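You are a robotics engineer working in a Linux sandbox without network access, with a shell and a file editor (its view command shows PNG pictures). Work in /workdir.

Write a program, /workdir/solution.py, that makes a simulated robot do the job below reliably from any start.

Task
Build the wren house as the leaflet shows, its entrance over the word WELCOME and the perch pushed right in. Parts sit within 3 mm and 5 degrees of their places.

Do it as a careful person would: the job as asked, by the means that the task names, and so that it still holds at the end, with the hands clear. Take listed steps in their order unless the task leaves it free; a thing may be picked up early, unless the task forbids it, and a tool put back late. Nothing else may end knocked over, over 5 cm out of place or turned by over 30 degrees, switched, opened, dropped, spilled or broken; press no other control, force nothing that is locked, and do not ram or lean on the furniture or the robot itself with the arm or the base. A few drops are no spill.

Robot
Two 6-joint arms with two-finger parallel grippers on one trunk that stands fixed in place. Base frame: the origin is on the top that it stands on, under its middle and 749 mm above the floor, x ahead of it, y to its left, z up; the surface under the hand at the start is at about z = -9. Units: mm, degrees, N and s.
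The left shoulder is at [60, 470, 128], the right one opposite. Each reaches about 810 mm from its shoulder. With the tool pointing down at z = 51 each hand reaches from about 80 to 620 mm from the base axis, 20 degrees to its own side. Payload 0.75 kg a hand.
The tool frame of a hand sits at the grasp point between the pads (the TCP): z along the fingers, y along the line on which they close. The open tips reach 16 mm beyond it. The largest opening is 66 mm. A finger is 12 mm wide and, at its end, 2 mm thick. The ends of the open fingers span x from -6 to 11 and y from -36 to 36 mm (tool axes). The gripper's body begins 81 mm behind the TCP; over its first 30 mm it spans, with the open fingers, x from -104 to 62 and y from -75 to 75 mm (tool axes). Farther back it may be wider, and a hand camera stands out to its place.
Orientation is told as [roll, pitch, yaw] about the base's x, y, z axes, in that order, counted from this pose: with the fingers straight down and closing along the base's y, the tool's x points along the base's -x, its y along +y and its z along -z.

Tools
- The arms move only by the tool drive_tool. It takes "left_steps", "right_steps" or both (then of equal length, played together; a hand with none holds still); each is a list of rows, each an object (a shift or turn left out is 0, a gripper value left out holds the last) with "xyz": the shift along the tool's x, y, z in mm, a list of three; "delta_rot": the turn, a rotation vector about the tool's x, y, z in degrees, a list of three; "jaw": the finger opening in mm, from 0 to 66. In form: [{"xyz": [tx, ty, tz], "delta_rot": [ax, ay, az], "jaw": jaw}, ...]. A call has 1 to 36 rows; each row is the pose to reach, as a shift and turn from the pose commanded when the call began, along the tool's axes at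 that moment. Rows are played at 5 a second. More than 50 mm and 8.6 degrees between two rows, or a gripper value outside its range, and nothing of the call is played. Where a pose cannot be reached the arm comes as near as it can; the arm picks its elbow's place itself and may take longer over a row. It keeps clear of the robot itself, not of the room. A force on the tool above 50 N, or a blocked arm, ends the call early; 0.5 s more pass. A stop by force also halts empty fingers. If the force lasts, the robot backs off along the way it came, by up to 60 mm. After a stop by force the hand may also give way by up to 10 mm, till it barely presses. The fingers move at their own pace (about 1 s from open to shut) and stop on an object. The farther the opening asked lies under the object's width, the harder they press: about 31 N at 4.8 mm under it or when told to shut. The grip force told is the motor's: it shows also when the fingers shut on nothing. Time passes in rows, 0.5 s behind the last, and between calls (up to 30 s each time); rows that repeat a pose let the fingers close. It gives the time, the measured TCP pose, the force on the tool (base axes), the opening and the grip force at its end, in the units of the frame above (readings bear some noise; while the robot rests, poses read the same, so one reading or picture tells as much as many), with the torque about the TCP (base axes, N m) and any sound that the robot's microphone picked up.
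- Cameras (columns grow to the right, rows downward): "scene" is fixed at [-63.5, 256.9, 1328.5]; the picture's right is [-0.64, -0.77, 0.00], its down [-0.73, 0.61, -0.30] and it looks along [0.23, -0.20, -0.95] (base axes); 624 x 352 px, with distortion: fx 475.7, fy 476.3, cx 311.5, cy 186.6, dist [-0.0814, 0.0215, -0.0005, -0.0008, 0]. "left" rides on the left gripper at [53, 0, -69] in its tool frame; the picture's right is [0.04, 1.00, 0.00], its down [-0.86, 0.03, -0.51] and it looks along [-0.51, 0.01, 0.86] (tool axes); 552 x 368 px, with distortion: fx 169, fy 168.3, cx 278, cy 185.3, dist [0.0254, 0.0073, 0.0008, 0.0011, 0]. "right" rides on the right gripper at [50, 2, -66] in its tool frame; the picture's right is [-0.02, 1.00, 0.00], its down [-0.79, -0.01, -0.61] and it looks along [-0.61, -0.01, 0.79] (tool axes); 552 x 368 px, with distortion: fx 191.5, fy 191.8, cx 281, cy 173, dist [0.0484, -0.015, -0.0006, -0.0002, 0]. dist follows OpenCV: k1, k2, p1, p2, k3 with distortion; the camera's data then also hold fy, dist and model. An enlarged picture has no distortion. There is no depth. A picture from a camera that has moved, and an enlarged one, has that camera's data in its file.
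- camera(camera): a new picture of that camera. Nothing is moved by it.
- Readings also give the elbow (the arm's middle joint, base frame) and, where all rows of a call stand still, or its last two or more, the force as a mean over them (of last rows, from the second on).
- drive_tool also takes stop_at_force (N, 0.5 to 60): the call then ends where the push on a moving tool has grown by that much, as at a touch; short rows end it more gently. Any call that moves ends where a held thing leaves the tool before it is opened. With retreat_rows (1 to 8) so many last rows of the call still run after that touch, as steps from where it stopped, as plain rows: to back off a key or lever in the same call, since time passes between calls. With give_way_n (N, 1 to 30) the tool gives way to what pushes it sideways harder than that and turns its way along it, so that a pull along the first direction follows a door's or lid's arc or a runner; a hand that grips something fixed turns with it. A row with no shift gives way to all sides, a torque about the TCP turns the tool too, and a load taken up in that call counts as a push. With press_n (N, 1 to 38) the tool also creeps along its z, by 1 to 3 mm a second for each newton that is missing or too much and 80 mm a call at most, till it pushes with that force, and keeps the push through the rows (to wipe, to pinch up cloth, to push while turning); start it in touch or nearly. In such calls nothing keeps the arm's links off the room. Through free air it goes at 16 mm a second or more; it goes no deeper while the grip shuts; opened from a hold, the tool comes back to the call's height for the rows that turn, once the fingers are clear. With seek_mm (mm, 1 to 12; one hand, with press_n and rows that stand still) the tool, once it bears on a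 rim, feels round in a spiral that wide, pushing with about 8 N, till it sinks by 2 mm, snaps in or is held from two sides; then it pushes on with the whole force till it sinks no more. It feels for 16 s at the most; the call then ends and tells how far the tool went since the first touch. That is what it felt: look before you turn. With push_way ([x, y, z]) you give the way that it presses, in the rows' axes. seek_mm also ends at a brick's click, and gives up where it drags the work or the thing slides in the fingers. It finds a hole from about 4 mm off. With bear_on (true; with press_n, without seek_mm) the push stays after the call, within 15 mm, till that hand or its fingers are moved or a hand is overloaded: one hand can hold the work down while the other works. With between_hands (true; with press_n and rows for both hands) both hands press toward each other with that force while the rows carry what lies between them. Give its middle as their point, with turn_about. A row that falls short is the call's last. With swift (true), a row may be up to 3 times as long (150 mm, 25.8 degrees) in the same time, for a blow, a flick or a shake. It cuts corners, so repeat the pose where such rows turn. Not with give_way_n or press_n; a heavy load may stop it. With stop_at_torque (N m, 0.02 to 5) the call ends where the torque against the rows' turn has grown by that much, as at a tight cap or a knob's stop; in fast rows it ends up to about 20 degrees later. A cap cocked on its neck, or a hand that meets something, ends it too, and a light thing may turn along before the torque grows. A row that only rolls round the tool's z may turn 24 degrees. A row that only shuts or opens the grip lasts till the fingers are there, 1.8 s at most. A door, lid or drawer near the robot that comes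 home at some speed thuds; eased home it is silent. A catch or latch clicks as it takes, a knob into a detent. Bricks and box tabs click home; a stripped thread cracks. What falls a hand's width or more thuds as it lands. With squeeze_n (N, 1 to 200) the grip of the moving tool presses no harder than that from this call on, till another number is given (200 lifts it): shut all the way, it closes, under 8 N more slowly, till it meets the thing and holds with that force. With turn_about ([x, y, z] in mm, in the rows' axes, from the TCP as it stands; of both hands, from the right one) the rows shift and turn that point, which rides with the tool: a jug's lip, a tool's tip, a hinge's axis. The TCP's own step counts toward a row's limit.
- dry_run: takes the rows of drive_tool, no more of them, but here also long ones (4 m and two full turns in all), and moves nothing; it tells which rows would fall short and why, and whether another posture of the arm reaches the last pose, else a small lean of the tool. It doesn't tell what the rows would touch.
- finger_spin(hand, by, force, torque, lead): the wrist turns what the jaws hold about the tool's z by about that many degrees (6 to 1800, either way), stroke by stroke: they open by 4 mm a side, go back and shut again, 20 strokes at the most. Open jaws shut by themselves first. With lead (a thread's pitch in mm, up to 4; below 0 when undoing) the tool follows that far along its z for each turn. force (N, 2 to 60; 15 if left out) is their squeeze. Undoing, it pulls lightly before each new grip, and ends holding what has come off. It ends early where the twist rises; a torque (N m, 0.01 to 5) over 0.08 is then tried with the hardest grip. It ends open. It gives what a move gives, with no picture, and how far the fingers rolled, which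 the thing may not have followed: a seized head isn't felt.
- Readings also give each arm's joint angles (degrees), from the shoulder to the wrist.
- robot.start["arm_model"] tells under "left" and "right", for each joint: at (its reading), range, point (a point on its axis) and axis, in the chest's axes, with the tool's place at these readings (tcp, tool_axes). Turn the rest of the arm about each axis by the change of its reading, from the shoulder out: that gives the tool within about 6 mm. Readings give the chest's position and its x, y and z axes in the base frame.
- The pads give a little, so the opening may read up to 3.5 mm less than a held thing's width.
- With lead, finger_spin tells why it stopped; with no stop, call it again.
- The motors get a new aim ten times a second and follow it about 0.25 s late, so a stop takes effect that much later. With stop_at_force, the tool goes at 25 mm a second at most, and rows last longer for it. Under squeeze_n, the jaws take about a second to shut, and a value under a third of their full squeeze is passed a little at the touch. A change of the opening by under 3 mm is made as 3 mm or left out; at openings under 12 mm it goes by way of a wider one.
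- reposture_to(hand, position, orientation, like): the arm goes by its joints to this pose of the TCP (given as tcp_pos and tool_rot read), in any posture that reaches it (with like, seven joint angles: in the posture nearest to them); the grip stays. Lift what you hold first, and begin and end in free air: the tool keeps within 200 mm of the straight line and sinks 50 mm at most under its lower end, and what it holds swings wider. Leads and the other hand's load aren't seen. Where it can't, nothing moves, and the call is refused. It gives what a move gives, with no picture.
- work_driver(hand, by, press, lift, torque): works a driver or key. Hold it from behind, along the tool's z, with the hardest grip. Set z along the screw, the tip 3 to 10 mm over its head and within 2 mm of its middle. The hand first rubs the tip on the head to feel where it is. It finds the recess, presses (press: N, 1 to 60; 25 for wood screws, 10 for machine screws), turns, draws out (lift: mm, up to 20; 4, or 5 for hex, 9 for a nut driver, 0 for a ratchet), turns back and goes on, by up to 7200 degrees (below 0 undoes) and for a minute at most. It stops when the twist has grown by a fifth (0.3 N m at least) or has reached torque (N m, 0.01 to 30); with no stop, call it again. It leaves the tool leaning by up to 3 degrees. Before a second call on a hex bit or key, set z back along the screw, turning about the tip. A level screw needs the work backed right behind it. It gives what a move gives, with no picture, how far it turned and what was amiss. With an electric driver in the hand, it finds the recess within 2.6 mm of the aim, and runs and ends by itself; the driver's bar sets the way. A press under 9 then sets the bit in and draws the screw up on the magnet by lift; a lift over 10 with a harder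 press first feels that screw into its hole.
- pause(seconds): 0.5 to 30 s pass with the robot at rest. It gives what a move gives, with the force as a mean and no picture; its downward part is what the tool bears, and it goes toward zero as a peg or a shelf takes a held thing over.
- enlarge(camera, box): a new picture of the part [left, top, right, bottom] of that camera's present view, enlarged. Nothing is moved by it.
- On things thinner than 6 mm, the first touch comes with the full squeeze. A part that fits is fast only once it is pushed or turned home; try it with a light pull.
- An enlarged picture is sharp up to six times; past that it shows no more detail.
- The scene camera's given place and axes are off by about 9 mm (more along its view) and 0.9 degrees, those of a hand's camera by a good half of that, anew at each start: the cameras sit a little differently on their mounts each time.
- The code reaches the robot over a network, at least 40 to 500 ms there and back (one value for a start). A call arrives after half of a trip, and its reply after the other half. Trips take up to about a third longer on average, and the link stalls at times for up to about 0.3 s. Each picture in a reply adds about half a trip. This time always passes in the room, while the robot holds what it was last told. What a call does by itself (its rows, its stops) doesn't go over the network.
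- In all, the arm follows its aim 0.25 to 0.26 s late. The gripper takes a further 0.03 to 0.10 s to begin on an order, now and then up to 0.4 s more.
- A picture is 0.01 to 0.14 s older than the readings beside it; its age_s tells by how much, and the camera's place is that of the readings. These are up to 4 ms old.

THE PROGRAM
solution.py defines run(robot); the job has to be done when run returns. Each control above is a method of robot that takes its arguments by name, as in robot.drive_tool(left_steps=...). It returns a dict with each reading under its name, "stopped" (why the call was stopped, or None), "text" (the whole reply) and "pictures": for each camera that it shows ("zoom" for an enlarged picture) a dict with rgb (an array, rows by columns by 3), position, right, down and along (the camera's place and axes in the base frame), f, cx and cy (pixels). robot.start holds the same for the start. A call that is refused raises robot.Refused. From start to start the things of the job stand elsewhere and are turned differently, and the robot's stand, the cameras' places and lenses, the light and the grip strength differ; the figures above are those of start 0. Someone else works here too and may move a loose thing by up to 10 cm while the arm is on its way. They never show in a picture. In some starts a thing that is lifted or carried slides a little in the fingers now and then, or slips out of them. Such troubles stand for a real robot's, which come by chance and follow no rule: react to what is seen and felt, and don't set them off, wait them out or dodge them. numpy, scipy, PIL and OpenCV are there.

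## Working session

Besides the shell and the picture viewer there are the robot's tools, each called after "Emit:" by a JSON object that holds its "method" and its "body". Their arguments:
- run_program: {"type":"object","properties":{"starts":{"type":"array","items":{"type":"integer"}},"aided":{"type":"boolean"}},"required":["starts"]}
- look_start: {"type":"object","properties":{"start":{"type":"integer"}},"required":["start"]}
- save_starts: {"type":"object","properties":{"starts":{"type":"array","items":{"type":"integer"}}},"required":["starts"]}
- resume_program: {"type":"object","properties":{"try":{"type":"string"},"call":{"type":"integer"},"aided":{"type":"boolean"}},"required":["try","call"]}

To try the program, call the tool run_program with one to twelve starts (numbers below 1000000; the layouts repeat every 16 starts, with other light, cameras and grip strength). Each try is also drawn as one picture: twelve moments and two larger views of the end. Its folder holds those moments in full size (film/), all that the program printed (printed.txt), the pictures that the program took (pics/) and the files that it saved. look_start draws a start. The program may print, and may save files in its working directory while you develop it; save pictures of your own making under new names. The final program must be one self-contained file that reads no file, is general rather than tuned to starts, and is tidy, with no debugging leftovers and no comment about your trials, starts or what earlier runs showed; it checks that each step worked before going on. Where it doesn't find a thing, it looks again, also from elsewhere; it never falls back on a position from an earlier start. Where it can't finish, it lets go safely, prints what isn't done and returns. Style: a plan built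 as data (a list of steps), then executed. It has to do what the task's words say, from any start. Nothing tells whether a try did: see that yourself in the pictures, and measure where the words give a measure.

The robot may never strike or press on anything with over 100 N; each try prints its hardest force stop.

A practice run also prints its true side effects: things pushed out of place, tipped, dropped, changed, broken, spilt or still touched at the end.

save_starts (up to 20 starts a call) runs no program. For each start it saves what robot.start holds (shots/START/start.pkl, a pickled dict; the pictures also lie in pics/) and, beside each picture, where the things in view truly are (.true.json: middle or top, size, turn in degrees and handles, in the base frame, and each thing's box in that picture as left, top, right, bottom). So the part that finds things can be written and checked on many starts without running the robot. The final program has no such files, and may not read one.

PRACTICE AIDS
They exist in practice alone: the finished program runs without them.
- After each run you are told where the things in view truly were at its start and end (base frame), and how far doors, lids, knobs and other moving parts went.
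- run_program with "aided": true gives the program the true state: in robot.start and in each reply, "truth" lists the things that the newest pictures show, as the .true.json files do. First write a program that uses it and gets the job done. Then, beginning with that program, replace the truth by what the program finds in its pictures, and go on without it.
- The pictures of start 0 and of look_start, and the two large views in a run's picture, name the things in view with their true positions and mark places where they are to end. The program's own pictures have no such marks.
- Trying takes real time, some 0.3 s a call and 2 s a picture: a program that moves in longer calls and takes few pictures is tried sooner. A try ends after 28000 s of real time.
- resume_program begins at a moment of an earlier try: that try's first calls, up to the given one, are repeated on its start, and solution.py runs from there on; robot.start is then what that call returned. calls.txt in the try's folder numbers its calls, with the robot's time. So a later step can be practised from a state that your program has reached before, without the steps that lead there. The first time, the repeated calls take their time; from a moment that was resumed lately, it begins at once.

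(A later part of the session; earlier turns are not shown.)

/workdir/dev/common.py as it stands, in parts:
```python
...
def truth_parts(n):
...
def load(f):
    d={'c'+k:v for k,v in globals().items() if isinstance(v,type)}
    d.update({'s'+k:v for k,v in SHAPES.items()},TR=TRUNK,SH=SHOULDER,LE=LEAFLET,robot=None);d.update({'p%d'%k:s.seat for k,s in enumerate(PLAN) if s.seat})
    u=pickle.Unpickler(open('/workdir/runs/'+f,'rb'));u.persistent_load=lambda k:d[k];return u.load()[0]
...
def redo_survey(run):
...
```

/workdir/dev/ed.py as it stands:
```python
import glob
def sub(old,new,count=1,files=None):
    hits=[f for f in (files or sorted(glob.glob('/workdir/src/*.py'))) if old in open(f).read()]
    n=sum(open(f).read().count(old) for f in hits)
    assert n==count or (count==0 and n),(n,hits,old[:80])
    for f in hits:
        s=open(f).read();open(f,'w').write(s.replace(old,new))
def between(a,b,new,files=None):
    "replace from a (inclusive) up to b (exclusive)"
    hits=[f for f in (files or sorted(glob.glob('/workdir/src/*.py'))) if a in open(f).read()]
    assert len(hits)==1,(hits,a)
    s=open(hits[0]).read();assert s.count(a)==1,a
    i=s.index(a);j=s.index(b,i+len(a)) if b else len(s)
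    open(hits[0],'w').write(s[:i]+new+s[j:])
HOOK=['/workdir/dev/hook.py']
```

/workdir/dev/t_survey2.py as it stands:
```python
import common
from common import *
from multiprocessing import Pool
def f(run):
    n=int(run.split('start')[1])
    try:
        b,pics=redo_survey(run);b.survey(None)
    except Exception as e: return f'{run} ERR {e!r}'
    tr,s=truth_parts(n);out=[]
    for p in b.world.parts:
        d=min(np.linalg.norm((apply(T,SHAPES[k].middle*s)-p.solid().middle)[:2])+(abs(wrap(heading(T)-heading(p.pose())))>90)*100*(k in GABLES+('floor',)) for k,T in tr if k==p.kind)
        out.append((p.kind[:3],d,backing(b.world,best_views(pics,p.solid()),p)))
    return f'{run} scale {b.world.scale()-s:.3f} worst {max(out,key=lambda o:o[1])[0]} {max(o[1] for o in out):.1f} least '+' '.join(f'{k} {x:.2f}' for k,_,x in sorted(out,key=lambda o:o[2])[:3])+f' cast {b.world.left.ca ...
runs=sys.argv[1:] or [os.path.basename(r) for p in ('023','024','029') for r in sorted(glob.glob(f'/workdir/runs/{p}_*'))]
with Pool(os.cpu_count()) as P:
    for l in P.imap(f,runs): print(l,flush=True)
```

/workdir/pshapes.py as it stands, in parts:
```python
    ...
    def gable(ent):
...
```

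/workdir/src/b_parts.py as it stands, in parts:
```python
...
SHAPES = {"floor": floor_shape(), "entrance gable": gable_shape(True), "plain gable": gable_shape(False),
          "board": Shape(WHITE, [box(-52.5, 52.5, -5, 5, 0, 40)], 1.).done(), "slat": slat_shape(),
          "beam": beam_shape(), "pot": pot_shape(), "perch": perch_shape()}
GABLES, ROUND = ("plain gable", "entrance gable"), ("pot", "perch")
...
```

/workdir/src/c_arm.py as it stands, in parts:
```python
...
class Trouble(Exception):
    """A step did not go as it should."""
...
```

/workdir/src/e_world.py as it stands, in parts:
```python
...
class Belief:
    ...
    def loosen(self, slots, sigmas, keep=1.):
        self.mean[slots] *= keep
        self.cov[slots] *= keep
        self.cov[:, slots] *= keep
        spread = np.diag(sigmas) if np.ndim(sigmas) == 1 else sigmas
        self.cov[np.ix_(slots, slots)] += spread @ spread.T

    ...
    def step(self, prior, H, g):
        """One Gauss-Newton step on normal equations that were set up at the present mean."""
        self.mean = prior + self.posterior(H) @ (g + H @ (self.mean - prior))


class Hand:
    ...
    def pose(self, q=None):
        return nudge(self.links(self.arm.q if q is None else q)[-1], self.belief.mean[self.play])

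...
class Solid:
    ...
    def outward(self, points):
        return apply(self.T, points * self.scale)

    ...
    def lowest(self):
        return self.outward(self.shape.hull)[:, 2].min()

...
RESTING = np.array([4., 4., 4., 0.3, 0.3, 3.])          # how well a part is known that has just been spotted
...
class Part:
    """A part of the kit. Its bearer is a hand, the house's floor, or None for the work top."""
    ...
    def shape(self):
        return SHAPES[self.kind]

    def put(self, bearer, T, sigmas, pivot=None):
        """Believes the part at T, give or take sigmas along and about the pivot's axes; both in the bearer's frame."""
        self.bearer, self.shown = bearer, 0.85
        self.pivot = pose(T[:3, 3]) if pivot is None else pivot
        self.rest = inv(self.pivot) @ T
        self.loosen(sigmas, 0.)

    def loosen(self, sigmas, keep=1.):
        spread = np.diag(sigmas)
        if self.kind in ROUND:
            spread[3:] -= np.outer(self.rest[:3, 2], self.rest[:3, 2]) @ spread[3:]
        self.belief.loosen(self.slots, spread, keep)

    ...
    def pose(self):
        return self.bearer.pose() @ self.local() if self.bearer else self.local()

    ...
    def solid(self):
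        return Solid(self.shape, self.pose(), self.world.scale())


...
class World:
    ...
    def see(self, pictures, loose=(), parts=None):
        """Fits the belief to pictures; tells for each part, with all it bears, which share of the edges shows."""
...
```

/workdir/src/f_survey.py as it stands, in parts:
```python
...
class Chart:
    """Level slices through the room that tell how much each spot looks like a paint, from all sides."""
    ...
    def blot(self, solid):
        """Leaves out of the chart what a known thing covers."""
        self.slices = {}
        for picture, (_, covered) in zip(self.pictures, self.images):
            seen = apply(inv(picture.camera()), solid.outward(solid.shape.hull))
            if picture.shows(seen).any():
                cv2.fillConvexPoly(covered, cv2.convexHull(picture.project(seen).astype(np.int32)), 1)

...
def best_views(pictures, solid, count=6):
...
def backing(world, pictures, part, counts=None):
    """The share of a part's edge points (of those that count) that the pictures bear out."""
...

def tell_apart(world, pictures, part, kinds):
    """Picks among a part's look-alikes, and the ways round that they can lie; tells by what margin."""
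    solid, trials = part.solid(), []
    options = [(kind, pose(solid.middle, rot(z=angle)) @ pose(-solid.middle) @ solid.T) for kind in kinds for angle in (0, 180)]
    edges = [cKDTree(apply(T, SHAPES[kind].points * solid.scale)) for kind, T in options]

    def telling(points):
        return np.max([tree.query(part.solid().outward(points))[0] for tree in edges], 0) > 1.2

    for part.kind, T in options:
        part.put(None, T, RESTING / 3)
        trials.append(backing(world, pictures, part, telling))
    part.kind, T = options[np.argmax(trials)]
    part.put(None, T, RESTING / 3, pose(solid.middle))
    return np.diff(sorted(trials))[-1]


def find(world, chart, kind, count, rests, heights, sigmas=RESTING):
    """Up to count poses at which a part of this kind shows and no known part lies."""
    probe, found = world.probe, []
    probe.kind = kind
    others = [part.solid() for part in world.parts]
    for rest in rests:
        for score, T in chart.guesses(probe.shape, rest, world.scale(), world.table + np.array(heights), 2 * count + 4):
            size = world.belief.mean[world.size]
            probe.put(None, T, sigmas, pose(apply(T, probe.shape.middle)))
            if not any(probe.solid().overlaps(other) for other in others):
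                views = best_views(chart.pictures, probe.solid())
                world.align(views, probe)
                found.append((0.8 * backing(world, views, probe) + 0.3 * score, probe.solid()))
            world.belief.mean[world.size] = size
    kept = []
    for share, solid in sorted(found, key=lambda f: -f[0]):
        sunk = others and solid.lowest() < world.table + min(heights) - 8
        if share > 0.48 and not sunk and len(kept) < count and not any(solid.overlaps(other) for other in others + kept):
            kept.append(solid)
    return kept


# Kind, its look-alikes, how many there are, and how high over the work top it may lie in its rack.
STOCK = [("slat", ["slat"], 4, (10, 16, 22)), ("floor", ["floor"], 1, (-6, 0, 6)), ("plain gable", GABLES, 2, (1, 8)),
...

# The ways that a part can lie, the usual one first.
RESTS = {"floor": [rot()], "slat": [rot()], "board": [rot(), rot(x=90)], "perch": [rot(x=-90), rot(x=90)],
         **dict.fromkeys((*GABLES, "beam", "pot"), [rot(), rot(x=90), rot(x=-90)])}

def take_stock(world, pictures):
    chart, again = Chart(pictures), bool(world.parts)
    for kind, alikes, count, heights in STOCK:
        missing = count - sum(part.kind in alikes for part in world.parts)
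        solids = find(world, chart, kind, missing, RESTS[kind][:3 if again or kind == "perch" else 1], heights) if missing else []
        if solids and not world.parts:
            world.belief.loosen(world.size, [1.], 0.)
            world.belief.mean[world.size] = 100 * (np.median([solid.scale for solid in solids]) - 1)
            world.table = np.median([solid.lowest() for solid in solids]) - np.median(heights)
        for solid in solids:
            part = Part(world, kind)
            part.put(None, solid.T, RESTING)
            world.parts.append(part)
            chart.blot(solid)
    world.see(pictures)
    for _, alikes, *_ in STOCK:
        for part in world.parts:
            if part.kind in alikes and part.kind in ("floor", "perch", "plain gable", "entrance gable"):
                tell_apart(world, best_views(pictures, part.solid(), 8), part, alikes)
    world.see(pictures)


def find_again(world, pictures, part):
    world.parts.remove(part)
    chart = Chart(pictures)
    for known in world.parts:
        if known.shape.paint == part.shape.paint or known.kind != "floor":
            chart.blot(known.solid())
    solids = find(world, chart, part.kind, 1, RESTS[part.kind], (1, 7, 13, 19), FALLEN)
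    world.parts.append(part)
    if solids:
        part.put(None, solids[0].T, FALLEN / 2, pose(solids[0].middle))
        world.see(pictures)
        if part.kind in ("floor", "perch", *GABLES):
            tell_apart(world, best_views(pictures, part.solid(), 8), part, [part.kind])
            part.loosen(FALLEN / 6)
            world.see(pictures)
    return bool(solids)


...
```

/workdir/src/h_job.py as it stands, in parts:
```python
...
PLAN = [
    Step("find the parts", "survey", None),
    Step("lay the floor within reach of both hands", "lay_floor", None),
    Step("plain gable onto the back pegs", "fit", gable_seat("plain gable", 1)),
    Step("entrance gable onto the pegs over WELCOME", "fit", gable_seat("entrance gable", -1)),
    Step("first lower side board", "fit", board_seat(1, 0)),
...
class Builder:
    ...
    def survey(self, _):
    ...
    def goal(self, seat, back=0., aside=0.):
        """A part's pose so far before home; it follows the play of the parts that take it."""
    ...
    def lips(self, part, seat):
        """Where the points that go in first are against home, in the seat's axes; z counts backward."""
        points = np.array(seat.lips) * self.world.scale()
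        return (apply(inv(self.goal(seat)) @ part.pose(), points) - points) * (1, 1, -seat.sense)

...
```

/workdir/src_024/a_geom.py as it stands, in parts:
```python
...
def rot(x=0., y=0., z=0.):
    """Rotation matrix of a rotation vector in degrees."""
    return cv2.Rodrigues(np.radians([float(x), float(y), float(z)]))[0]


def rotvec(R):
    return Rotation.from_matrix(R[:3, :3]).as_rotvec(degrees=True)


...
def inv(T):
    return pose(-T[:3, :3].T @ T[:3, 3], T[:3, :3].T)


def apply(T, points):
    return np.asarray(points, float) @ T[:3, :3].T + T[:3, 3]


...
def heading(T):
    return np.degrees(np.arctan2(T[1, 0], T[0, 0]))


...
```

```bash
cd /workdir/dev && head -3 ../runs/024_start6/log.txt | cut -c1-150; cat > t14.py <<'E'
import common
from common import *
b,pics=redo_survey(sys.argv[1]);K=sys.argv[2]
_b=common.backing
def bk(w,v,p,c=None):
    r=_b(w,v,p,c)
    if K in p.kind: print(p.kind,c is None,p.solid().middle,round(heading(p.pose())),round(p.solid().lowest()-w.table,1),round(p.solid().scale,3),round(r,2))
    return r
common.backing=bk
_g=Chart.guesses
def g(s,shape,*a):
    r=_g(s,shape,*a)
    if any(shape is v for k,v in SHAPES.items() if K in k): print([(round(float(x),2),T[:3,3].round().tolist()) for x,T in r])
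    return r
Chart.guesses=g
try: b.survey(None)
except Trouble as e: print(e)
for p in b.world.parts: print(p.kind,p.solid().middle,round(heading(p.pose())),round(p.solid().lowest()-b.world.table,1), round(_b(b.world,best_views(pics,p.solid()),p),2))
for k,T in truth_parts(int(sys.argv[1].split('start')[1]))[0]:
    if K in k: print(k,T[:3,3],round(heading(T)))
E
python3 t14.py 024_start6 gable
```

```text
0|0s STEP 0 find the parts real 0 cpu 1
78|120s TROUBLE not found: entrance gable
156|268s STEP 1 lay the floor within reach of both hands real 286 cpu 49
[(0.46, [398.0, 294.0, 7.0]), (0.43, [460.0, 297.0, 7.0]), (0.2, [308.0, -531.0, -0.0]), (0.17, [435.0, -516.0, 7.0]), (0.16, [447.0, 318.0, 7.0]), (0.15, [449.0, 274.0, 7.0]), (0.15, [325.0, -518.0, 7.0]), (0.15, [305.0, -517.0, 7.0])]
plain gable True [397.86 295.23  62.76] 90 2.2 1.003 0.83
plain gable True [463.04 294.97  62.55] 90 2.1 1.002 0.84
plain gable True [ 310.43 -531.04   64.47] 7 4.1 1.001 0.19
plain gable True [ 432.12 -515.83   68.41] 106 8.4 0.995 0.18
plain gable True [445.62 323.92  68.56] 142 8.5 0.997 0.12
plain gable True [451.99 276.56  67.44] 39 7.6 0.992 0.14
plain gable True [ 325.95 -515.68   66.8 ] 32 6.5 1.0 0.14
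plain gable True [ 309.93 -518.97   70.28] 54 10.0 0.998 0.19
plain gable False [462.32 296.15  65.2 ] 90 4.7 1.002 0.85
plain gable False [462.32 296.15  65.2 ] -90 4.7 1.002 0.09
entrance gable False [462.32 296.15  65.2 ] 90 4.7 1.002 0.84
entrance gable False [462.32 296.15  65.2 ] -90 4.7 1.002 0.35
plain gable False [397.26 296.31  65.24] 90 4.8 1.002 0.81
plain gable False [397.26 296.31  65.24] -90 4.8 1.002 0.12
entrance gable False [397.26 296.31  65.24] 90 4.8 1.002 0.53
entrance gable False [397.26 296.31  65.24] -90 4.8 1.002 0.08
not found: entrance gable
slat [ 420.26 -292.31   17.13] 76 13.5 0.93
slat [ 428.95 -219.66   17.23] 89 13.4 0.94
slat [ 427.59 -355.7    17.03] 73 13.4 0.93
slat [ 429.6  -160.42   17.29] 93 13.6 0.95
floor [396.58  11.34  13.  ] -170 -2.0 0.91
plain gable [462.36 296.15  65.66] 90 5.2 0.83
plain gable [397.3  296.31  65.69] 90 5.3 0.85
board [327.07 232.23  24.27] 90 5.3 0.94
board [348.38 311.03  24.39] 92 5.5 0.92
board [267.25 360.5   24.26] 90 5.3 0.89
board [267.18 232.31  24.38] 90 5.4 0.9
beam [ 253.16 -212.46   26.27] 98 6.2 0.9
pot [ 287.38 -146.03   23.16] 45 6.2 0.85
perch [ 271.97 -331.04   11.09] 86 6.5 0.82
entrance gable [458.   302.     4.57] 91
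plain gable [393.   301.     4.57] 90
```

```bash
cd /workdir/dev && cat > e2.py <<'E'
from ed import *
between('def tell_apart(','def find(','''def face_right(world, pictures, part):
    """Turns a part round if the edges that tell its two sides apart show better that way."""
    solid, views, trials = part.solid(), best_views(pictures, part.solid(), 8), []
    options = [pose(solid.middle, rot(z=angle)) @ pose(-solid.middle) @ solid.T for angle in (0, 180)]
    edges = [cKDTree(apply(T, part.shape.points * solid.scale)) for T in options]

    def telling(points):
        return np.max([tree.query(part.solid().outward(points))[0] for tree in edges], 0) > 1.2

    for T in options:
        part.put(None, T, RESTING / 3)
        trials.append(backing(world, views, part, telling))
    part.put(None, options[np.argmax(trials)], RESTING / 3, pose(solid.middle))


def entrance_shows(world, pictures, gable):
    kind, gable.kind = gable.kind, "entrance gable"
    share = backing(world, best_views(pictures, gable.solid(), 8), gable, lambda points: (abs(points - (0, 0, 68)) < (23, 20, 35)).all(1))
    gable.kind = kind
    return share


''')
between('# Kind, its look-alikes','# The ways that a part','''# Kind (both gables count as plain at first), how many there are, and how high over the work top it may lie in its rack.
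STOCK = [("slat", 4, (10, 16, 22)), ("floor", 1, (-6, 0, 6)), ("plain gable", 2, (1, 8)), ("board", 4, (1, 8)),
         ("beam", 1, (1, 8)), ("pot", 1, (1, 8)), ("perch", 1, (1, 8))]
TWO_FACED = ("floor", "perch", *GABLES)

''')
between('def take_stock(','def find_again(','''def take_stock(world, pictures):
    """Finds the parts that aren't known yet; tells the kinds of which some are still missing."""
    def wanted(kind, count):
        return count - sum(part.kind == kind for part in world.parts)

    chart, again = Chart(pictures), bool(world.parts)
    for kind, count, heights in STOCK:
        rests = RESTS[kind][:3 if again or kind == "perch" else 1]
        solids = find(world, chart, kind, wanted(kind, count), rests, heights) if wanted(kind, count) else []
        if solids and not world.parts:
            world.belief.loosen(world.size, [1.], 0.)
            world.belief.mean[world.size] = 100 * (np.median([solid.scale for solid in solids]) - 1)
            world.table = np.median([solid.lowest() for solid in solids]) - np.median(heights)
        for solid in solids:
            part = Part(world, kind)
            part.put(None, solid.T, RESTING)
            world.parts.append(part)
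            chart.blot(solid)
    world.see(pictures)
    for part in world.parts:
        if part.kind in TWO_FACED:
            face_right(world, pictures, part)
    world.see(pictures)
    world.parts = [part for part in world.parts if backing(world, best_views(pictures, part.solid()), part) > 0.56]
    return [kind for kind, count, _ in STOCK if wanted(kind, count)]


''')
sub('''        if part.kind in ("floor", "perch", *GABLES):
            tell_apart(world, best_views(pictures, part.solid(), 8), part, [part.kind])''','''        if part.kind in TWO_FACED:
            face_right(world, pictures, part)''')
sub('''        take_stock(world, pictures)
        missing = Counter(["floor"] + [step.seat.kind for step in PLAN if step.seat]) - Counter(p.kind for p in world.parts)
        if missing:
            raise Trouble("not found: " + ", ".join(missing))
''','''        missing = take_stock(world, pictures)
        if missing:
            raise Trouble("not found: " + ", ".join(missing))
        gables = [part for part in world.parts if part.kind in GABLES]
        max(gables, key=lambda gable: entrance_shows(world, pictures, gable)).kind = "entrance gable"
''')
E
python3 e2.py; grep -n "Counter" ../src/*.py; head -20 ../src/a_geom.py
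sed -i "s/+f' cast {b.world.left.cast} {b.world.right.cast}'/+' holes '+str(np.array([entrance_shows(b.world,pics,p) for p in b.world.parts if p.kind in GABLES]))/" t_survey2.py; time python3 t_survey2.py
```

```text
../src/a_geom.py:1:from collections import Counter, defaultdict, namedtuple
from collections import Counter, defaultdict, namedtuple
from contextlib import suppress
from dataclasses import dataclass
from itertools import combinations, product

import cv2
import numpy as np
from scipy.spatial import ConvexHull, cKDTree
from scipy.spatial.distance import cdist
from scipy.spatial.transform import Rotation


# ---------------------------------------------------------------- poses

def unit(v):
    v = np.asarray(v, float)
    return v / np.maximum(np.linalg.norm(v, axis=-1, keepdims=True), 1e-12)


def rot(x=0., y=0., z=0.):
023_start0 scale 0.000 worst boa 5.0 least per 0.76 boa 0.80 boa 0.81 holes [0.84 0.18]
023_start1 scale -0.002 worst bea 3.4 least pot 0.85 per 0.88 flo 0.90 holes [0.9  0.07]
023_start11 scale 0.001 worst sla 6.7 least pla 0.83 pot 0.86 ent 0.88 holes [0.86 0.13]
023_start4 scale 0.001 worst pla 7.0 least per 0.82 pot 0.85 pla 0.87 holes [0.9  0.06]
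024_start2 scale 0.000 worst per 6.8 least pla 0.86 boa 0.87 per 0.88 holes [0.91 0.04]
024_start3 scale 0.001 worst pla 4.1 least boa 0.81 bea 0.83 boa 0.83 holes [0.9  0.14]
024_start5 scale -0.001 worst boa 2.9 least boa 0.81 pla 0.83 boa 0.85 holes [0.85 0.09]
024_start6 scale 0.002 worst ent 7.3 least per 0.82 ent 0.84 pla 0.85 holes [0.74 0.05]
024_start8 scale 0.001 worst pla 6.4 least bea 0.85 pot 0.85 per 0.88 holes [0.88 0.09]
024_start9 scale -0.001 worst sla 6.1 least per 0.76 pot 0.83 pla 0.85 holes [0.87 0.06]
029_start10 scale 0.000 worst boa 1.8 least per 0.79 boa 0.83 pot 0.85 holes [0.83 0.09]
029_start12 scale -0.000 worst boa 5.6 least pot 0.83 pla 0.83 per 0.83 holes [0.85 0.05]
029_start13 scale 0.002 worst sla 6.7 least bea 0.75 pot 0.81 flo 0.87 holes [0.87 0.07]
029_start14 scale -0.001 worst sla 3.4 least per 0.72 bea 0.74 pot 0.84 holes [0.85 0.1 ]
029_start15 scale -0.002 worst sla 3.5 least bea 0.71 per 0.76 pot 0.82 holes [0.84 0.09]
029_start18 scale -0.000 worst per 7.0 least per 0.85 pot 0.88 pla 0.89 holes [0.9  0.09]
029_start20 scale -0.000 worst pla 6.6 least pot 0.84 per 0.84 ent 0.86 holes [0.87 0.09]
029_start7 scale 0.003 worst boa 4.7 least per 0.70 bea 0.75 pot 0.85 holes [0.68 0.1 ]
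real	4m40.303s
user	9m3.864s
sys	0m8.356s
```

```bash
cd /workdir && sed -i '1s/Counter, //' src/a_geom.py; cat l.sh; for s in 13 7 12; do echo == $s; W=170 ./l.sh 029_start$s 8 9 | sed 's/floor=[^b]*//' | sed 's/ d\[.*//' | tail -n +6; done
```

```text
#!/bin/bash
# l.sh run from_step [to_step]
sed -n "/STEP $2 /,/STEP ${3:-99} /p" /workdir/runs/$1/log.txt | sed 's/@\[[^]]*\] lips//; s/|[0-9]*s//; s/ see / #/; s/floor=0/F/' | cut -c1-${W:-130}
== 13
427 grip 13.5
434 #78 F.85 beam=0.87  [-1.5 0.9 38.5] [-1.5 2.1 38.8] ang [-0.4 -0.1 0.6]
437 #79 F.81 beam=0.85  [-0.7 0.5 17.8] [-0.7 0.7 16.8] ang [0. 0.5 0.1]
455 #80 F.80 beam=0.86  [-0.8 0.1 16.1] [-0.8 0.2 15.5] ang [0.4 0.3 0. ]
471 #81 F.79 beam=0.86  [-0.8 0.2 15.8] [-0.9 0.2 11.8] ang [0.6 1.9 0. ]
491 #82 F.79 beam=0.86  [1.1 0.5 16.7] [1.1 1. 16.6] ang [-0.5 0. 0.2]
511 #83 F.80 beam=0.85  [-0. 0.3 16.1] [-0. 0.3 15.8] ang [-0.3 0.1 -0. ]
514 #84 F.80 beam=0.84  [-0.1 0.3 12.1] [-0.6 -0.3 1.5] ang [-0.3 5.2 -0.3]
514 enter False
518 #85 F.81 beam=0.84  [-0.1 0.4 19.4] [-0.1 0.6 18.5] ang [-0.1 0.4 0.1]
538 #86 F.79 beam=0.85  [-0.1 0.4 16.5] [-0.1 0.6 16.2] ang [-0.2 0.1 0.1]
554 #87 F.80 beam=0.84  [-0.5 0.2 15.5] [-0.5 0.2 15.3] ang [-0.5 0.1 -0. ]
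574 #88 F.81 beam=0.85  [-0.7 -0. 14.7] [-0.7 0.3 13.2] ang [0.1 0.7 0.1]
594 #89 F.81 beam=0.84  [-2. -0.4 11.2] [-2. 0.1 10.2] ang [0.2 0.5 0.3]
598 #90 F.81 beam=0.83  [-0.2 -0.3 7.4] [-0.2 0.1 7.3] ang [0.2 0. 0.2]
602 #91 F.79 beam=0.83  [0.6 -0.5 4.8] [0.5 -0.4 0.1] ang [-0.3 2.3 0.1]
602 enter False
606 #92 F.81 beam=0.85  [0.9 0. 20. ] [0.9 0.1 19.2] ang [0.1 0.4 0. ]
612 #93 F.80 beam=0.86  [-0.3 0.2 15.8] [-0.3 0.1 15.4] ang [-0. 0.2 -0.1]
628 #94 F.81 beam=0.85  [-0.5 0.4 14.6] [-0.5 0.4 13.9] ang [-0.1 0.3 -0. ]
644 #95 F.81 beam=0.83  [-1. -0.9 11.8] [-1.1 0.6 16.1] ang [-0.2 -2.1 0.7]
664 #96 F.80 beam=0.85  [-0.1 -2.3 17.4] [-0.1 -2.9 15.8] ang [0.5 0.7 -0.3]
668 #97 F.81 beam=0.87  [0.1 -2.2 11.2] [0.1 -3.1 11.3] ang [-0.6 -0. -0.4]
668 enter False
672 #98 F.81 beam=0.87  [-0.1 -0.3 19.3] [-0.1 -0.3 18.8] ang [-0.1 0.2 -0. ]
684 #99 F.81 beam=0.85  [-0.8 0.3 14.3] [-0.8 0.5 13.8] ang [-0.1 0.2 0.1]
694 #100 F.81 beam=0.85  [-0.8 0. 14.3] [-0.8 0.2 13.8] ang [-0.1 0.2 0.1]
708 #101 F.82 beam=0.85  [-0.7 -0.1 15.1] [-0.7 0. 14.6] ang [-0.1 0.2 0. ]
728 #102 F.82 beam=0.85  [-0.9 0. 15. ] [-0.9 0.2 14.3] ang [-0.1 0.3 0.1]
732 #103 F.82 beam=0.82  [-0.8 -0.1 7.2] [-0.8 0.1 7.1] ang [-0.1 0.1 0.1]
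736 #104 F.81 beam=0.83  [-0.1 -0.3 -0.1] [-0.1 -0.3 0.3] ang [-0.3 -0.2 0. ]
739 letgo
741 #105 F.82 beam=0.85  [-0.7 -0. 0. ] [-0.7 0.1 -0.3] ang [-0.5 0.2 0.1]
741 STEP 9 first lower roof slat real 1159 cpu 105
== 7
452 grip 14.0
459 #79 F.81 beam=0.93  [-0.7 1. 41.9] [-0.7 1.3 42.3] ang [-0.3 -0.2 0.1]
462 #80 F.79 beam=0.91  [-0.5 -0.1 20.6] [-0.5 -0.3 20.3] ang [0. 0.1 -0.1]
470 #81 F.80 beam=0.90  [0.5 0.4 17.1] [0.5 -0.1 17.5] ang [-0. -0.2 -0.2]
474 #82 F.80 beam=0.90  [0.3 0.5 17. ] [0.3 -0.2 17.2] ang [0. -0.1 -0.3]
494 #83 F.79 beam=0.92  [-0.1 0.2 20.7] [-0.2 -0.4 17.9] ang [-0.1 1.3 -0.3]
508 #84 F.79 beam=0.93  [-0.1 0.4 18.3] [-0.1 0.2 14.6] ang [0.1 1.7 -0.1]
512 #85 F.79 beam=0.91  [-0.2 0.4 12.1] [-0.3 0. 5.8] ang [0.1 3. -0.2]
512 enter False
516 #86 F.81 beam=0.95  [-0.5 -0.3 21.9] [-0.5 -0.1 21.7] ang [0.1 0.1 0.1]
520 #87 F.81 beam=0.92  [0.2 0.5 17.1] [0.2 0.3 17.2] ang [0.1 -0. -0.1]
534 #88 F.81 beam=0.91  [0.1 0.7 17.1] [0.1 0.3 16.8] ang [-0.1 0.1 -0.2]
538 #89 F.81 beam=0.92  [0.2 0.4 17. ] [0.2 0.1 16.7] ang [-0.1 0.2 -0.1]
542 #90 F.81 beam=0.93  [0. 0.4 16.1] [-0.4 -0.1 6. ] ang [-0.5 4.7 -0.2]
542 enter False
546 #91 F.83 beam=0.92  [-1.5 0.5 21.6] [-1.5 0.2 20.8] ang [0. 0.4 -0.1]
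560 #92 F.80 beam=0.93  [-0.1 -0.3 17.5] [-0.1 -0.4 17.2] ang [-0.1 0.1 -0. ]
564 #93 F.80 beam=0.92  [-0.1 0.3 16.2] [-0.1 0.2 16.1] ang [-0.1 0.1 -0. ]
568 #94 F.81 beam=0.91  [0. -0.2 7.4] [0. -0.2 7.4] ang [-0.3 -0. -0. ]
571 #95 F.80 beam=0.92  [-0.5 0.1 0.6] [-0.5 -0.1 0.8] ang [-0.3 -0.1 -0.1]
574 letgo
576 #96 F.85 beam=0.93  [-0.5 -0. 0.1] [-0.5 -0.1 -0.1] ang [-0.5 0.1 -0. ]
576 STEP 9 first lower roof slat real 940 cpu 109
== 12
437 grip 12.2
444 #80 F.83 beam=0.92  [-1.1 -0.3 35.8] [-1.1 -0. 36.6] ang [0.1 -0.4 0.1]
447 #81 F.83 beam=0.92  [-0.1 0.5 19. ] [-0.1 0.5 19.2] ang [0.1 -0.1 -0. ]
459 #82 F.81 beam=0.93  [-0.3 -0.6 13.4] [-0.3 0.5 15. ] ang [0.4 -0.8 0.5]
473 #83 F.83 beam=0.92  [0.6 0.4 15.1] [0.6 -0.2 15. ] ang [0.1 0. -0.3]
487 #84 F.83 beam=0.92  [-0.5 -0. 15.1] [-0.5 -0.3 13.8] ang [0.2 0.7 -0.1]
497 #85 F.82 beam=0.92  [0. -0.6 15. ] [0. -0.6 13.9] ang [0.1 0.6 -0. ]
501 #86 F.80 beam=0.93  [0.2 -0.7 10.1] [0.2 -0.5 10.5] ang [-0.5 -0.2 0.1]
503 urge 1
505 #87 F.82 beam=0.94  [0.5 -0.9 10.2] [0.5 -0.7 10.5] ang [-0.5 -0.2 0.1]
505 enter False
509 #88 F.85 beam=0.91  [0.8 0.6 19.1] [0.8 0.4 19.2] ang [0. -0.1 -0.1]
513 #89 F.83 beam=0.93  [-0.3 0.2 14.8] [-0.3 -0.3 14.4] ang [0.2 0.2 -0.2]
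516 #90 F.82 beam=0.94  [-0.3 -0. 6.4] [-0.3 -0.1 6.2] ang [0.2 0.1 -0. ]
520 #91 F.79 beam=0.93  [0.1 -0.2 -0.1] [0. -0.1 4.4] ang [-0.1 -2.4 0.1]
520 enter False
524 #92 F.82 beam=0.92  [2.8 0.5 19.3] [2.8 0.4 19.2] ang [0.3 0.1 -0.1]
544 #93 WF.83 beam=0.94  [-1.7 2. 14.8] [-1.7 2.4 15. ] ang [2. -0.1 0.2]
558 #94 F.82 beam=0.87  [2.5 0.4 16.4] [2.5 -0.8 15.7] ang [-1.4 0.4 -0.6]
570 #95 F.83 beam=0.92  [0. -1. 14.9] [0. -0.8 15.3] ang [-0.4 -0.2 0.1]
578 #96 F.85 beam=0.93  [0.4 0.4 14.7] [0.4 0.3 14.8] ang [-0.6 -0.1 -0.1]
581 #97 F.83 beam=0.94  [0.6 -0.3 7.1] [0.6 -0.1 7.4] ang [-0.8 -0.1 0.1]
584 #98 F.81 beam=0.95  [0.2 -0.1 -0.4] [0.2 0.2 -0. ] ang [-0.7 -0.2 0.2]
587 letgo
589 #99 F.86 beam=0.94  [-0.6 -0. -0.1] [-0.6 0.2 -0.3] ang [-0.5 0.1 0.1]
589 STEP 9 first lower roof slat real 963 cpu 105
```

```bash
cd /workdir && grep -h -A1 "STEP 8 " runs/029_*/log.txt | grep grasp; cat dev/calls.py; cd dev; python3 calls.py 029_start13 437 492 | cut -c1-170
```

```text
426|540s grasp right 3.4 jaw 34 tip [ 0.  0. 15.] z [ 0.2  0.  -1. ] q [ 67.  35.  52.   6.  84. -23.]
424|496s grasp right 2.2 jaw 33 tip [ 0.   0.  14.4] z [ 0.2  0.  -1. ] q [ 67.  27.  67.   6.  75. -23.]
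415|531s grasp right 3.0 jaw 35 tip [ 0.   0.  15.6] z [ 0.2  0.  -1. ] q [ 68.  33.  56.   3.  83. -22.]
407|577s grasp right 2.1 jaw 34 tip [ 0.   0.  14.9] z [ 0.2  0.  -1. ] q [ 66.  27.  67.   5.  78. -25.]
604|811s grasp right 1.4 jaw 34 tip [ 0.   0.  15.2] z [ 0.  0. -1.] q [ 68.  30.  61.  -1.  86. -24.]
449|605s grasp right 2.0 jaw 33 tip [ 0.   0.  14.1] z [ 0.  0. -1.] q [ 69.  35.  55.  -2.  89. 154.]
439|541s grasp right 1.9 jaw 35 tip [ 0.   0.  16.2] z [ 0.  0. -1.] q [ 68.  32.  56.  -1.  92. -20.]
import pickle,sys,numpy as np
np.set_printoptions(suppress=True,precision=1,linewidth=200)
f=open(f'/workdir/runs/{sys.argv[1]}/rec.pkl','rb');pickle.load(f);a,b=int(sys.argv[2]),int(sys.argv[3]);k=int(sys.argv[4]) if len(sys.argv)>4 else 0
while k<b:
    try: name,kw,r=pickle.load(f)
    except EOFError: break
    k+=1
    if k<a or name in('enlarge','camera'): continue
    side=kw.get('hand') or ('left' if 'left_steps' in kw else 'right')
    what=np.array(kw['position']) if name=='reposture_to' else f"{len(kw[side+'_steps'])}rows {np.array(kw[side+'_steps'][-1]['xyz'])}"
    print(k,round(r['t'],1),side[0],name[:3],what,'->',np.array(r[side+'_tcp_pos']),np.array(r[side+'_tool_rot']),'F',np.array(r[side+'_force']).round(),r[side+'_gripper_width'])
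438 566.5 r rep [246.   37.4 194.7] -> [246.8  35.5 186.4] [ 0.1 -7.5 89.5] F [ -6. -17.  -6.] 13.5
439 567.4 r rep [252.5  34.9 177.7] -> [251.4  34.4 168.2] [ 0.2 -7.2 89.6] F [2. 8. 3.] 13.5
440 568.3 r rep [245.7  37.  196.3] -> [245.7  36.5 179.8] [ 0.1 -7.4 89.7] F [-3. -8. -5.] 13.5
441 569.2 r rep [252.2  34.5 179.3] -> [247.6  36.6 171.6] [ 0.  -8.1 89.8] F [ 5. 16.  9.] 13.5
442 570.1 r rep [249.   34.3 195.2] -> [248.3  33.5 182.6] [ 0.2 -7.8 89.9] F [ -5. -13.  -6.] 13.5
443 571.0 r rep [255.6  31.8 178.2] -> [254.6  32.4 167.8] [ 0.2 -7.7 89.7] F [4. 9. 4.] 13.5
444 571.9 r rep [245.5  36.  197.8] -> [245.4  34.8 187.9] [ 0.1 -8.  89.9] F [ -5. -16.  -6.] 13.5
445 572.8 r rep [252.   33.4 180.8] -> [251.1  33.5 168.7] [ 0.2 -7.6 89.7] F [ 4. 10.  4.] 13.5
446 573.8 r rep [245.5  36.4 199.1] -> [245.4  35.1 190.3] [ 0.1 -8.1 89.9] F [ -5. -17.  -6.] 13.5
447 574.7 r rep [252.   33.9 182.1] -> [251.1  34.1 172.5] [ 0.1 -7.8 89.7] F [3. 8. 4.] 13.5
448 575.6 r rep [245.5  36.4 197.6] -> [245.5  34.8 186.3] [ 0.2 -7.8 89.8] F [ -6. -14.  -7.] 13.5
449 576.5 r rep [252.   33.8 180.6] -> [250.   34.9 171.6] [ 0.1 -7.9 89.8] F [ 5. 15. 10.] 13.5
450 577.5 r rep [246.5  35.5 196.5] -> [246.8  34.2 184.1] [ 0.2 -7.8 89.8] F [ -4. -11.  -6.] 13.5
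451 578.4 r rep [253.   32.9 179.5] -> [252.5  33.2 168.2] [ 0.2 -7.6 89.7] F [ 4. 10.  4.] 13.5
452 579.3 r rep [245.1  36.4 198.7] -> [244.7  35.4 188.9] [ 0.2 -8.  89.8] F [ -6. -16.  -6.] 13.5
453 580.2 r rep [251.6  33.9 181.7] -> [251.1  33.5 171.2] [ 0.2 -7.7 89.7] F [4. 9. 4.] 13.5
456 582.1 r rep [245.2  36.9 198.5] -> [245.1  35.3 190.2] [ 0.1 -8.1 89.9] F [ -6. -17.  -6.] 13.5
457 583.1 r rep [251.7  34.4 181.5] -> [250.9  34.6 171.8] [ 0.1 -7.8 89.7] F [4. 8. 4.] 13.5
458 584.0 r rep [245.3  36.7 197.3] -> [245.8  35.3 186.7] [ 0.2 -7.9 89.8] F [ -6. -15.  -7.] 13.5
459 585.0 r rep [251.9  34.1 180.3] -> [250.1  35.  171.7] [ 0.1 -7.9 89.8] F [ 5. 15. 11.] 13.5
460 585.8 r rep [246.4  35.8 195.7] -> [247.   34.3 184.3] [ 0.2 -7.8 89.8] F [ -4. -12.  -5.] 13.5
461 586.8 r rep [252.9  33.3 178.7] -> [250.6  34.6 168.8] [ 0.2 -7.8 89.8] F [ 5. 16. 10.] 13.7
462 587.7 r rep [246.8  35.6 196.7] -> [247.   34.2 185. ] [ 0.2 -7.8 89.8] F [ -5. -12.  -6.] 13.5
463 588.6 r rep [253.4  33.1 179.7] -> [251.8  33.6 169. ] [ 0.2 -7.7 89.8] F [3. 8. 4.] 13.5
464 589.5 r rep [246.4  36.1 197.6] -> [245.9  35.  188.4] [ 0.1 -8.  89.8] F [ -7. -16.  -5.] 13.5
465 590.4 r rep [252.9  33.6 180.6] -> [251.8  33.6 170.5] [ 0.1 -7.7 89.8] F [3. 9. 3.] 13.5
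466 591.4 r rep [245.9  36.6 197.3] -> [245.9  35.1 188.3] [ 0.1 -8.  89.9] F [ -5. -17.  -6.] 13.5
467 592.3 r rep [252.4  34.1 180.3] -> [251.5  33.8 170.6] [ 0.2 -7.7 89.7] F [4. 8. 4.] 13.5
468 593.2 r rep [245.7  37.  197. ] -> [245.6  35.6 187.9] [ 0.1 -8.1 89.9] F [ -7. -16.  -7.] 13.5
469 594.1 r rep [252.2  34.4 180. ] -> [251.3  34.1 169. ] [ 0.2 -7.7 89.7] F [3. 8. 4.] 13.5
472 595.9 r rep [245.6  37.  198.6] -> [246.3  36.5 175.4] [-0.1 -8.6 89.8] F [ 6. 14.  1.] 13.5
473 596.8 r rep [252.1  34.4 181.6] -> [247.4  37.1 171.3] [-0.3 -9.9 90.2] F [ 5. 16.  9.] 13.5
474 597.7 r rep [249.3  33.7 197.3] -> [248.7  33.1 183. ] [-0.5 -9.2 89.9] F [-4. -9. -5.] 13.5
475 598.6 r rep [255.8  31.2 180.3] -> [253.1  33.8 170.3] [-0.7 -9.5 90.2] F [ 6. 15.  7.] 13.7
476 599.5 r rep [247.2  33.8 196.9] -> [247.5  32.8 181.6] [-0.5 -8.9 89.8] F [-3. -7. -6.] 13.5
477 600.4 r rep [253.7  31.2 179.9] -> [251.4  32.6 167.2] [-0.6 -9.1 89.9] F [ 6. 16.  7.] 13.7
478 601.4 r rep [246.8  35.2 199.7] -> [246.6  34.1 187.9] [-0.7 -9.4 89.8] F [ -4. -14.  -6.] 13.5
479 602.3 r rep [253.3  32.7 182.7] -> [252.6  32.6 171.9] [-0.7 -9.2 89.7] F [3. 7. 3.] 13.5
480 603.2 r rep [245.1  36.6 197.7] -> [245.1  35.4 188.3] [-0.7 -9.5 89.8] F [ -6. -14.  -6.] 13.5
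481 604.1 r rep [251.6  34.  180.7] -> [250.3  34.1 172.7] [-0.8 -9.4 89.7] F [ 3. 10.  8.] 13.5
482 605.0 r rep [245.7  36.4 195. ] -> [245.8  34.8 184.6] [-0.7 -9.4 89.8] F [ -6. -14.  -6.] 13.5
483 606.0 r rep [252.3  33.8 178. ] -> [249.4  35.4 171.3] [-0.8 -9.6 89.8] F [ 5. 13. 11.] 13.7
484 606.8 r rep [247.3  34.8 193.6] -> [248.2  33.3 180.6] [-0.6 -9.2 89.7] F [ -5. -11.  -6.] 13.5
485 607.7 r rep [253.8  32.3 176.6] -> [251.3  32.3 164.6] [-0.6 -9.1 89.9] F [4. 9. 4.] 13.5
486 608.7 r rep [247.   36.5 199. ] -> [246.7  35.1 190.4] [-0.8 -9.6 89.8] F [ -6. -16.  -6.] 13.5
487 609.6 r rep [253.5  34.  182. ] -> [252.6  33.3 172.5] [-0.7 -9.3 89.7] F [2. 7. 4.] 13.5
488 610.5 r rep [245.3  37.1 196.4] -> [245.5  36.  187.8] [-0.7 -9.6 89.9] F [ -6. -16.  -6.] 13.5
489 611.4 r rep [251.9  34.6 179.4] -> [250.1  35.3 171.3] [-0.8 -9.6 90. ] F [ 4. 12.  9.] 13.5
492 613.3 r rep [246.1  36.  195.4] -> [246.   34.8 184. ] [-0.6 -9.3 89.8] F [ -4. -12.  -5.] 13.5
```

```bash
cd /workdir/dev && cat > t_bias.py <<'E'
from common import *
R=defaultdict(list)
for f in sorted(glob.glob('/workdir/runs/029_*/state16.pkl')):
    b=load(f[len('/workdir/runs/'):])
    for k,s in enumerate(PLAN):
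        if s.seat: 
            p=b.fitted[s.seat];R[k].append(np.r_[b.lips(p,s.seat).mean(0),rotvec(inv(b.goal(s.seat))@p.pose())])
for k,v in R.items(): print(k,PLAN[k].seat.kind[:5],np.mean(v,0),np.std(v,0))
E
python3 t_bias.py; cd ..; for r in runs/029_* runs/024_*; do ./l.sh ${r#runs/} 8 9 | grep -B1 -A1 letgo | grep -v letgo| sed 's/.*beam=....//; s/ d\[.*//' | tr '\n' '|'; echo; done
```

```text
2 plain [-0.01  0.86  0.13 -0.11  0.11  0.07] [0.24 0.08 0.11 0.12 0.07 0.06]
3 entra [ 0.04  0.96  0.11  0.15 -0.02  0.01] [0.24 0.07 0.1  0.06 0.09 0.07]
4 board [ 0.03 -0.18 -0.13  0.09  0.04 -0.03] [0.27 0.47 0.19 0.65 0.17 0.2 ]
5 board [-0.09  0.53  0.79  0.32 -0.03  0.03] [0.64 0.19 0.19 0.48 0.24 0.31]
6 board [-0.61  0.53  0.06  0.69 -0.1   0.02] [0.44 0.35 0.32 0.66 0.37 0.22]
7 board [ 0.    0.05  0.39  0.72  0.05 -0.12] [0.43 0.65 0.42 1.15 0.39 0.31]
8 beam [ 0.21 -0.02  0.09 -0.53  0.01 -0.08] [0.07 0.16 0.1  0.41 0.04 0.08]
9 slat [ 0.89  0.01  0.26 -0.03 -0.11 -0.08] [0.12 0.14 0.1  0.12 0.16 0.12]
10 slat [-0.9   0.32  0.17  0.01 -0.21 -0.02] [0.07 0.22 0.05 0.05 0.13 0.08]
11 slat [-0.42  0.17  0.17  0.07  0.17 -0.02] [0.14 0.18 0.07 0.07 0.19 0.13]
12 slat [ 0.45  0.24  0.23  0.08 -0.35 -0.06] [0.08 0.09 0.13 0.09 0.16 0.04]
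13 pot [ 0.29  0.14  0.05 -0.02 -0.12 -0.  ] [0.21 0.42 0.07 0.2  0.14 0.  ]
14 perch [ 0.09  0.12 -0.11  0.32  0.25 -0.  ] [0.2  0.27 0.19 0.43 0.25 0.  ]
  [0.2 -0.3 -0. ] [0.2 -0.1 0.4] ang [-0.3 -0.2 0.1]|  [-0.1 -0.6 0. ] [-0.1 -0.5 -0.2] ang [-1. 0.1 0. ]|
  [0.2 -0.1 -0.4] [0.2 0.2 -0. ] ang [-0.7 -0.2 0.2]|  [-0.6 -0. -0.1] [-0.6 0.2 -0.3] ang [-0.5 0.1 0.1]|
  [-0.1 -0.3 -0.1] [-0.1 -0.3 0.3] ang [-0.3 -0.2 0. ]|  [-0.7 -0. 0. ] [-0.7 0.1 -0.3] ang [-0.5 0.2 0.1]|

  [0.2 -0.3 0.1] [0.2 -0.3 0.3] ang [0. -0.1 0. ]|  [0.1 -0.5 -0.1] [0.1 -0.5 -0.2] ang [-0.8 0. 0. ]|
  [0.1 0.1 -0. ] [0.1 0.2 0.2] ang [-0.1 -0.1 0. ]|  [-0.3 0.1 -0.2] [-0.3 -0.2 -0.3] ang [-0.6 0. -0.2]|
  [-0.5 -0.1 0.6] [-0.5 0.1 0. ] ang [-0.1 0.3 0.1]|  [-0.2 -0.4 0.1] [-0.2 -0.2 0.1] ang [-0.6 0. 0.1]|
  [-0.5 0.1 0.6] [-0.5 -0.1 0.8] ang [-0.3 -0.1 -0.1]|  [-0.5 -0. 0.1] [-0.5 -0.1 -0.1] ang [-0.5 0.1 -0. ]|
```

```bash
cd /workdir && W=200 ./l.sh 029_start20 14 15 | grep -v " lean l" | sed 's/ d\[.*//; s/ trim.*//' | cut -c1-150 | awk 'NR<75'
```

```text
799 STEP 14 perch, pushed right in real 1480 cpu 154
799 grasp right 7.5 jaw 31 tip [  0.    0.9 -24.4] z [0.  0.8 0.6] q [ 45.  21. 110.  54.  56. 106.]
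805 #148 perch=0.80 @[246.8 -332.6 5.1 83.1]
808 #149 perch=0.77 @[246.7 -332.6 5.1 83.1]
808 REFUSED reposture_to it found no way there; nothing moved
809 TROUBLE the right arm fell short
809 grasp right 8.0 jaw 31 tip [  0.    0.9 -24.4] z [0.  0.8 0.6] q [ 45.  21. 108.  54.  56. -73.]
814 #150 Wperch=0.79 @[245.4 -332.3 6.4 83.2]
817 #151 perch=0.77 @[245.1 -332.1 6.3 83.2]
819 #152 perch=0.69 @[245.2 -331.9 6.1 83.3]
821 grip 10.3
828 #153 F.85 perch=0.90  [-2.6 1.1 33.7] ang [1.4 -0.4 0.6]
831 #154 F.85 perch=0.89  [0.4 0.8 23.1] ang [0.2 -0.1 0.4]
837 #155 F.80 perch=0.83  [0.5 1. 23. ] ang [-0.2 -0.4 0.4]
845 #156 F.81 perch=0.82  [0.3 0.5 17.8] ang [-0.2 -0. -0.3]
849 #157 F.77 perch=0.84  [1.6 0.8 14.4] ang [-0.6 0.5 -0.1]
849 enter False
853 #158 F.79 perch=0.84  [-0.3 1.1 24.6] ang [-0.2 0. 0.3]
860 #159 F.78 perch=0.83  [-0.2 1.1 24.7] ang [-0.3 0. 0.3]
870 #160 WF.79 perch=0.83  [-0.6 2.4 18.3] ang [-2.2 -1. 0.3]
876 #161 F.79 perch=0.82  [0.3 -0.3 17.3] ang [0.2 -0.2 -0. ]
880 #162 F.79 perch=0.82  [0.7 0.1 14.2] ang [0.3 0.2 -0.1]
882  lean r 4 off [-0.1 -0.  -0.1 -0.1 -0.1 -0.1]
883 #163 F.83 perch=0.84  [0.8 0.1 14.4] ang [0.6 0.3 -0.1]
885  lean r 6 off [-0.3  0.5 -0.6 -0.1 -0.1  0. ]
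886 #164 F.85 perch=0.81  [0.7 0.1 14.3] ang [0.9 0.3 -0.1]
888  lean r 9 off [-0.3  0.5 -0.6 -0.1 -0.1  0.1]
889 #165 F.83 perch=0.82  [0.6 0.1 13.7] ang [1. 0.2 -0. ]
891  lean r 11 off [-0.1  0.5 -0.7 -0.2 -0.   0. ]
892 #166 F.83 perch=0.82  [0.6 0. 13.3] ang [1. -0.1 -0.1]
894  lean r 14 off [ 0.1  0.5 -0.8 -0.2 -0.1 -0. ]
895 #167 F.85 perch=0.85  [0.4 0.2 12.7] ang [1.1 -0.2 -0.1]
897  lean r 16 off [ 1.5  1.4 -0.7 -0.1 -0.7  0. ]
898 #168 F.86 perch=0.80  [0.5 -0.1 12.9] ang [1.4 -1.1 -0.7]
900  lean r 19 off [ 0.1  2.2  0.4  0.1 -0.5 -0. ]
901 #169 F.87 perch=0.81  [0.5 -0.7 10.7] ang [0.6 1.2 -0.4]
903  lean r 19 off [-0.2  1.4  0.4  0.2 -0.4  0. ]
904 #170 F.87 perch=0.84  [0.6 -1. 10. ] ang [0.8 1. -0.4]
906  lean r 21 off [-0.1  4.2  2.2  0.2 -0.3 -0.1]
907 #171 F.88 perch=0.89  [0.2 -0.5 5.5] ang [-1.9 0.6 -0.3]
909  lean r 21 off [ 0.6  3.6  1.4  0.3 -0.5 -0.1]
910 #172 F.87 perch=0.83  [0. -0.1 1.3] ang [-1.1 -0.4 -0.4]
912  lean r 21 off [ 0.5  3.4  1.1  0.2 -0.4 -0.3]
913 #173 F.90 perch=0.85  [-0.1 -0. 0.9] ang [-0.9 -0.6 -0.4]
915  lean r 24 off [-0.7  6.3  1.1  0.3 -0.2  0. ]
916 #174 F.89 perch=0.87  [-0.2 0. 0.7] ang [-1.1 -0.9 -0.1]
918  lean r 26 off [-4.   8.7  1.5  0.1  0.2  0. ]
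919 #175 WF.90 perch=0.82  [-0.2 -0.1 1. ] ang [-1.2 -1.2 0.3]
928 letgo
930 #176 F.83 perch=0.92  [-0.1 -0. 1.2] ang [-1. -0.6 -0. ]
939 grip 0.0
942 #177 F.83 perch=0.93  [-0.1 0.2 -0.1] ang [-1.2 -0.5 0. ]
946 #178 F.81 perch=0.88  [-0.1 0.1 -0.2] ang [-1.3 -0.5 -0. ]
950  lean r 4 off [ 0.6  0.2 -0.3 -0.1 -0.  -0.2]
951 #179 F.92 perch=0.82  [0.2 -0.6 -2.9] ang [-1.6 -0.8 -0. ]
953  lean r 4 off [ 1.8  0.5 -2.2  0.2 -0.4  0.1]
954 #180 F.91 perch=0.84  [0.7 -1.2 -2.7] ang [-1.5 -0.7 0. ]
956  lean r 6 off [-1.1  4.9  0.4  0.6 -0.  -0. ]
957 #181 F.95 perch=0.87  [1.5 -1.7 -1.7] ang [-1.5 2. -0. ]
965 tamp
967 #182 WF.89 perch=0.86  [0.4 0.2 0.9] ang [-3.4 1. -0. ]
975 grip 0.0
978 #183 F.89 perch=0.94  [0.3 0.3 0.7] ang [-3.7 1.1 -0. ]
984 #184 F.88 perch=0.94  [0.1 0.5 0.4] ang [-3.7 1.2 -0. ]
988  lean r 4 off [ 0.6 -0.1 -0.1 -0.2  0.1 -0.3]
989 #185 F.92 perch=0.85  [-0.2 0.9 0. ] ang [-4.1 0.8 -0. ]
991  lean r 7 off [-1.6  1.4 -3.2 -0.2  0.1  0.3]
992 #186 F.93 perch=0.88  [-0.1 0.8 0.2] ang [-4.1 0.6 -0. ]
1000 tamp
1002 #187 WF.84 perch=0.87  [1. -0.4 1.3] ang [-2.4 0.3 0. ]
1010 grip 0.0
1013 #188 F.86 perch=0.96  [0.4 -0. 0.7] ang [-2.6 0.1 -0. ]
1019 #189 F.86 perch=0.92  [0.1 0.3 0.3] ang [-2.8 0.2 0. ]
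1024  lean r 4 off [ 0.9  0.2 -0.9 -0.2  0.2 -0.3]
```

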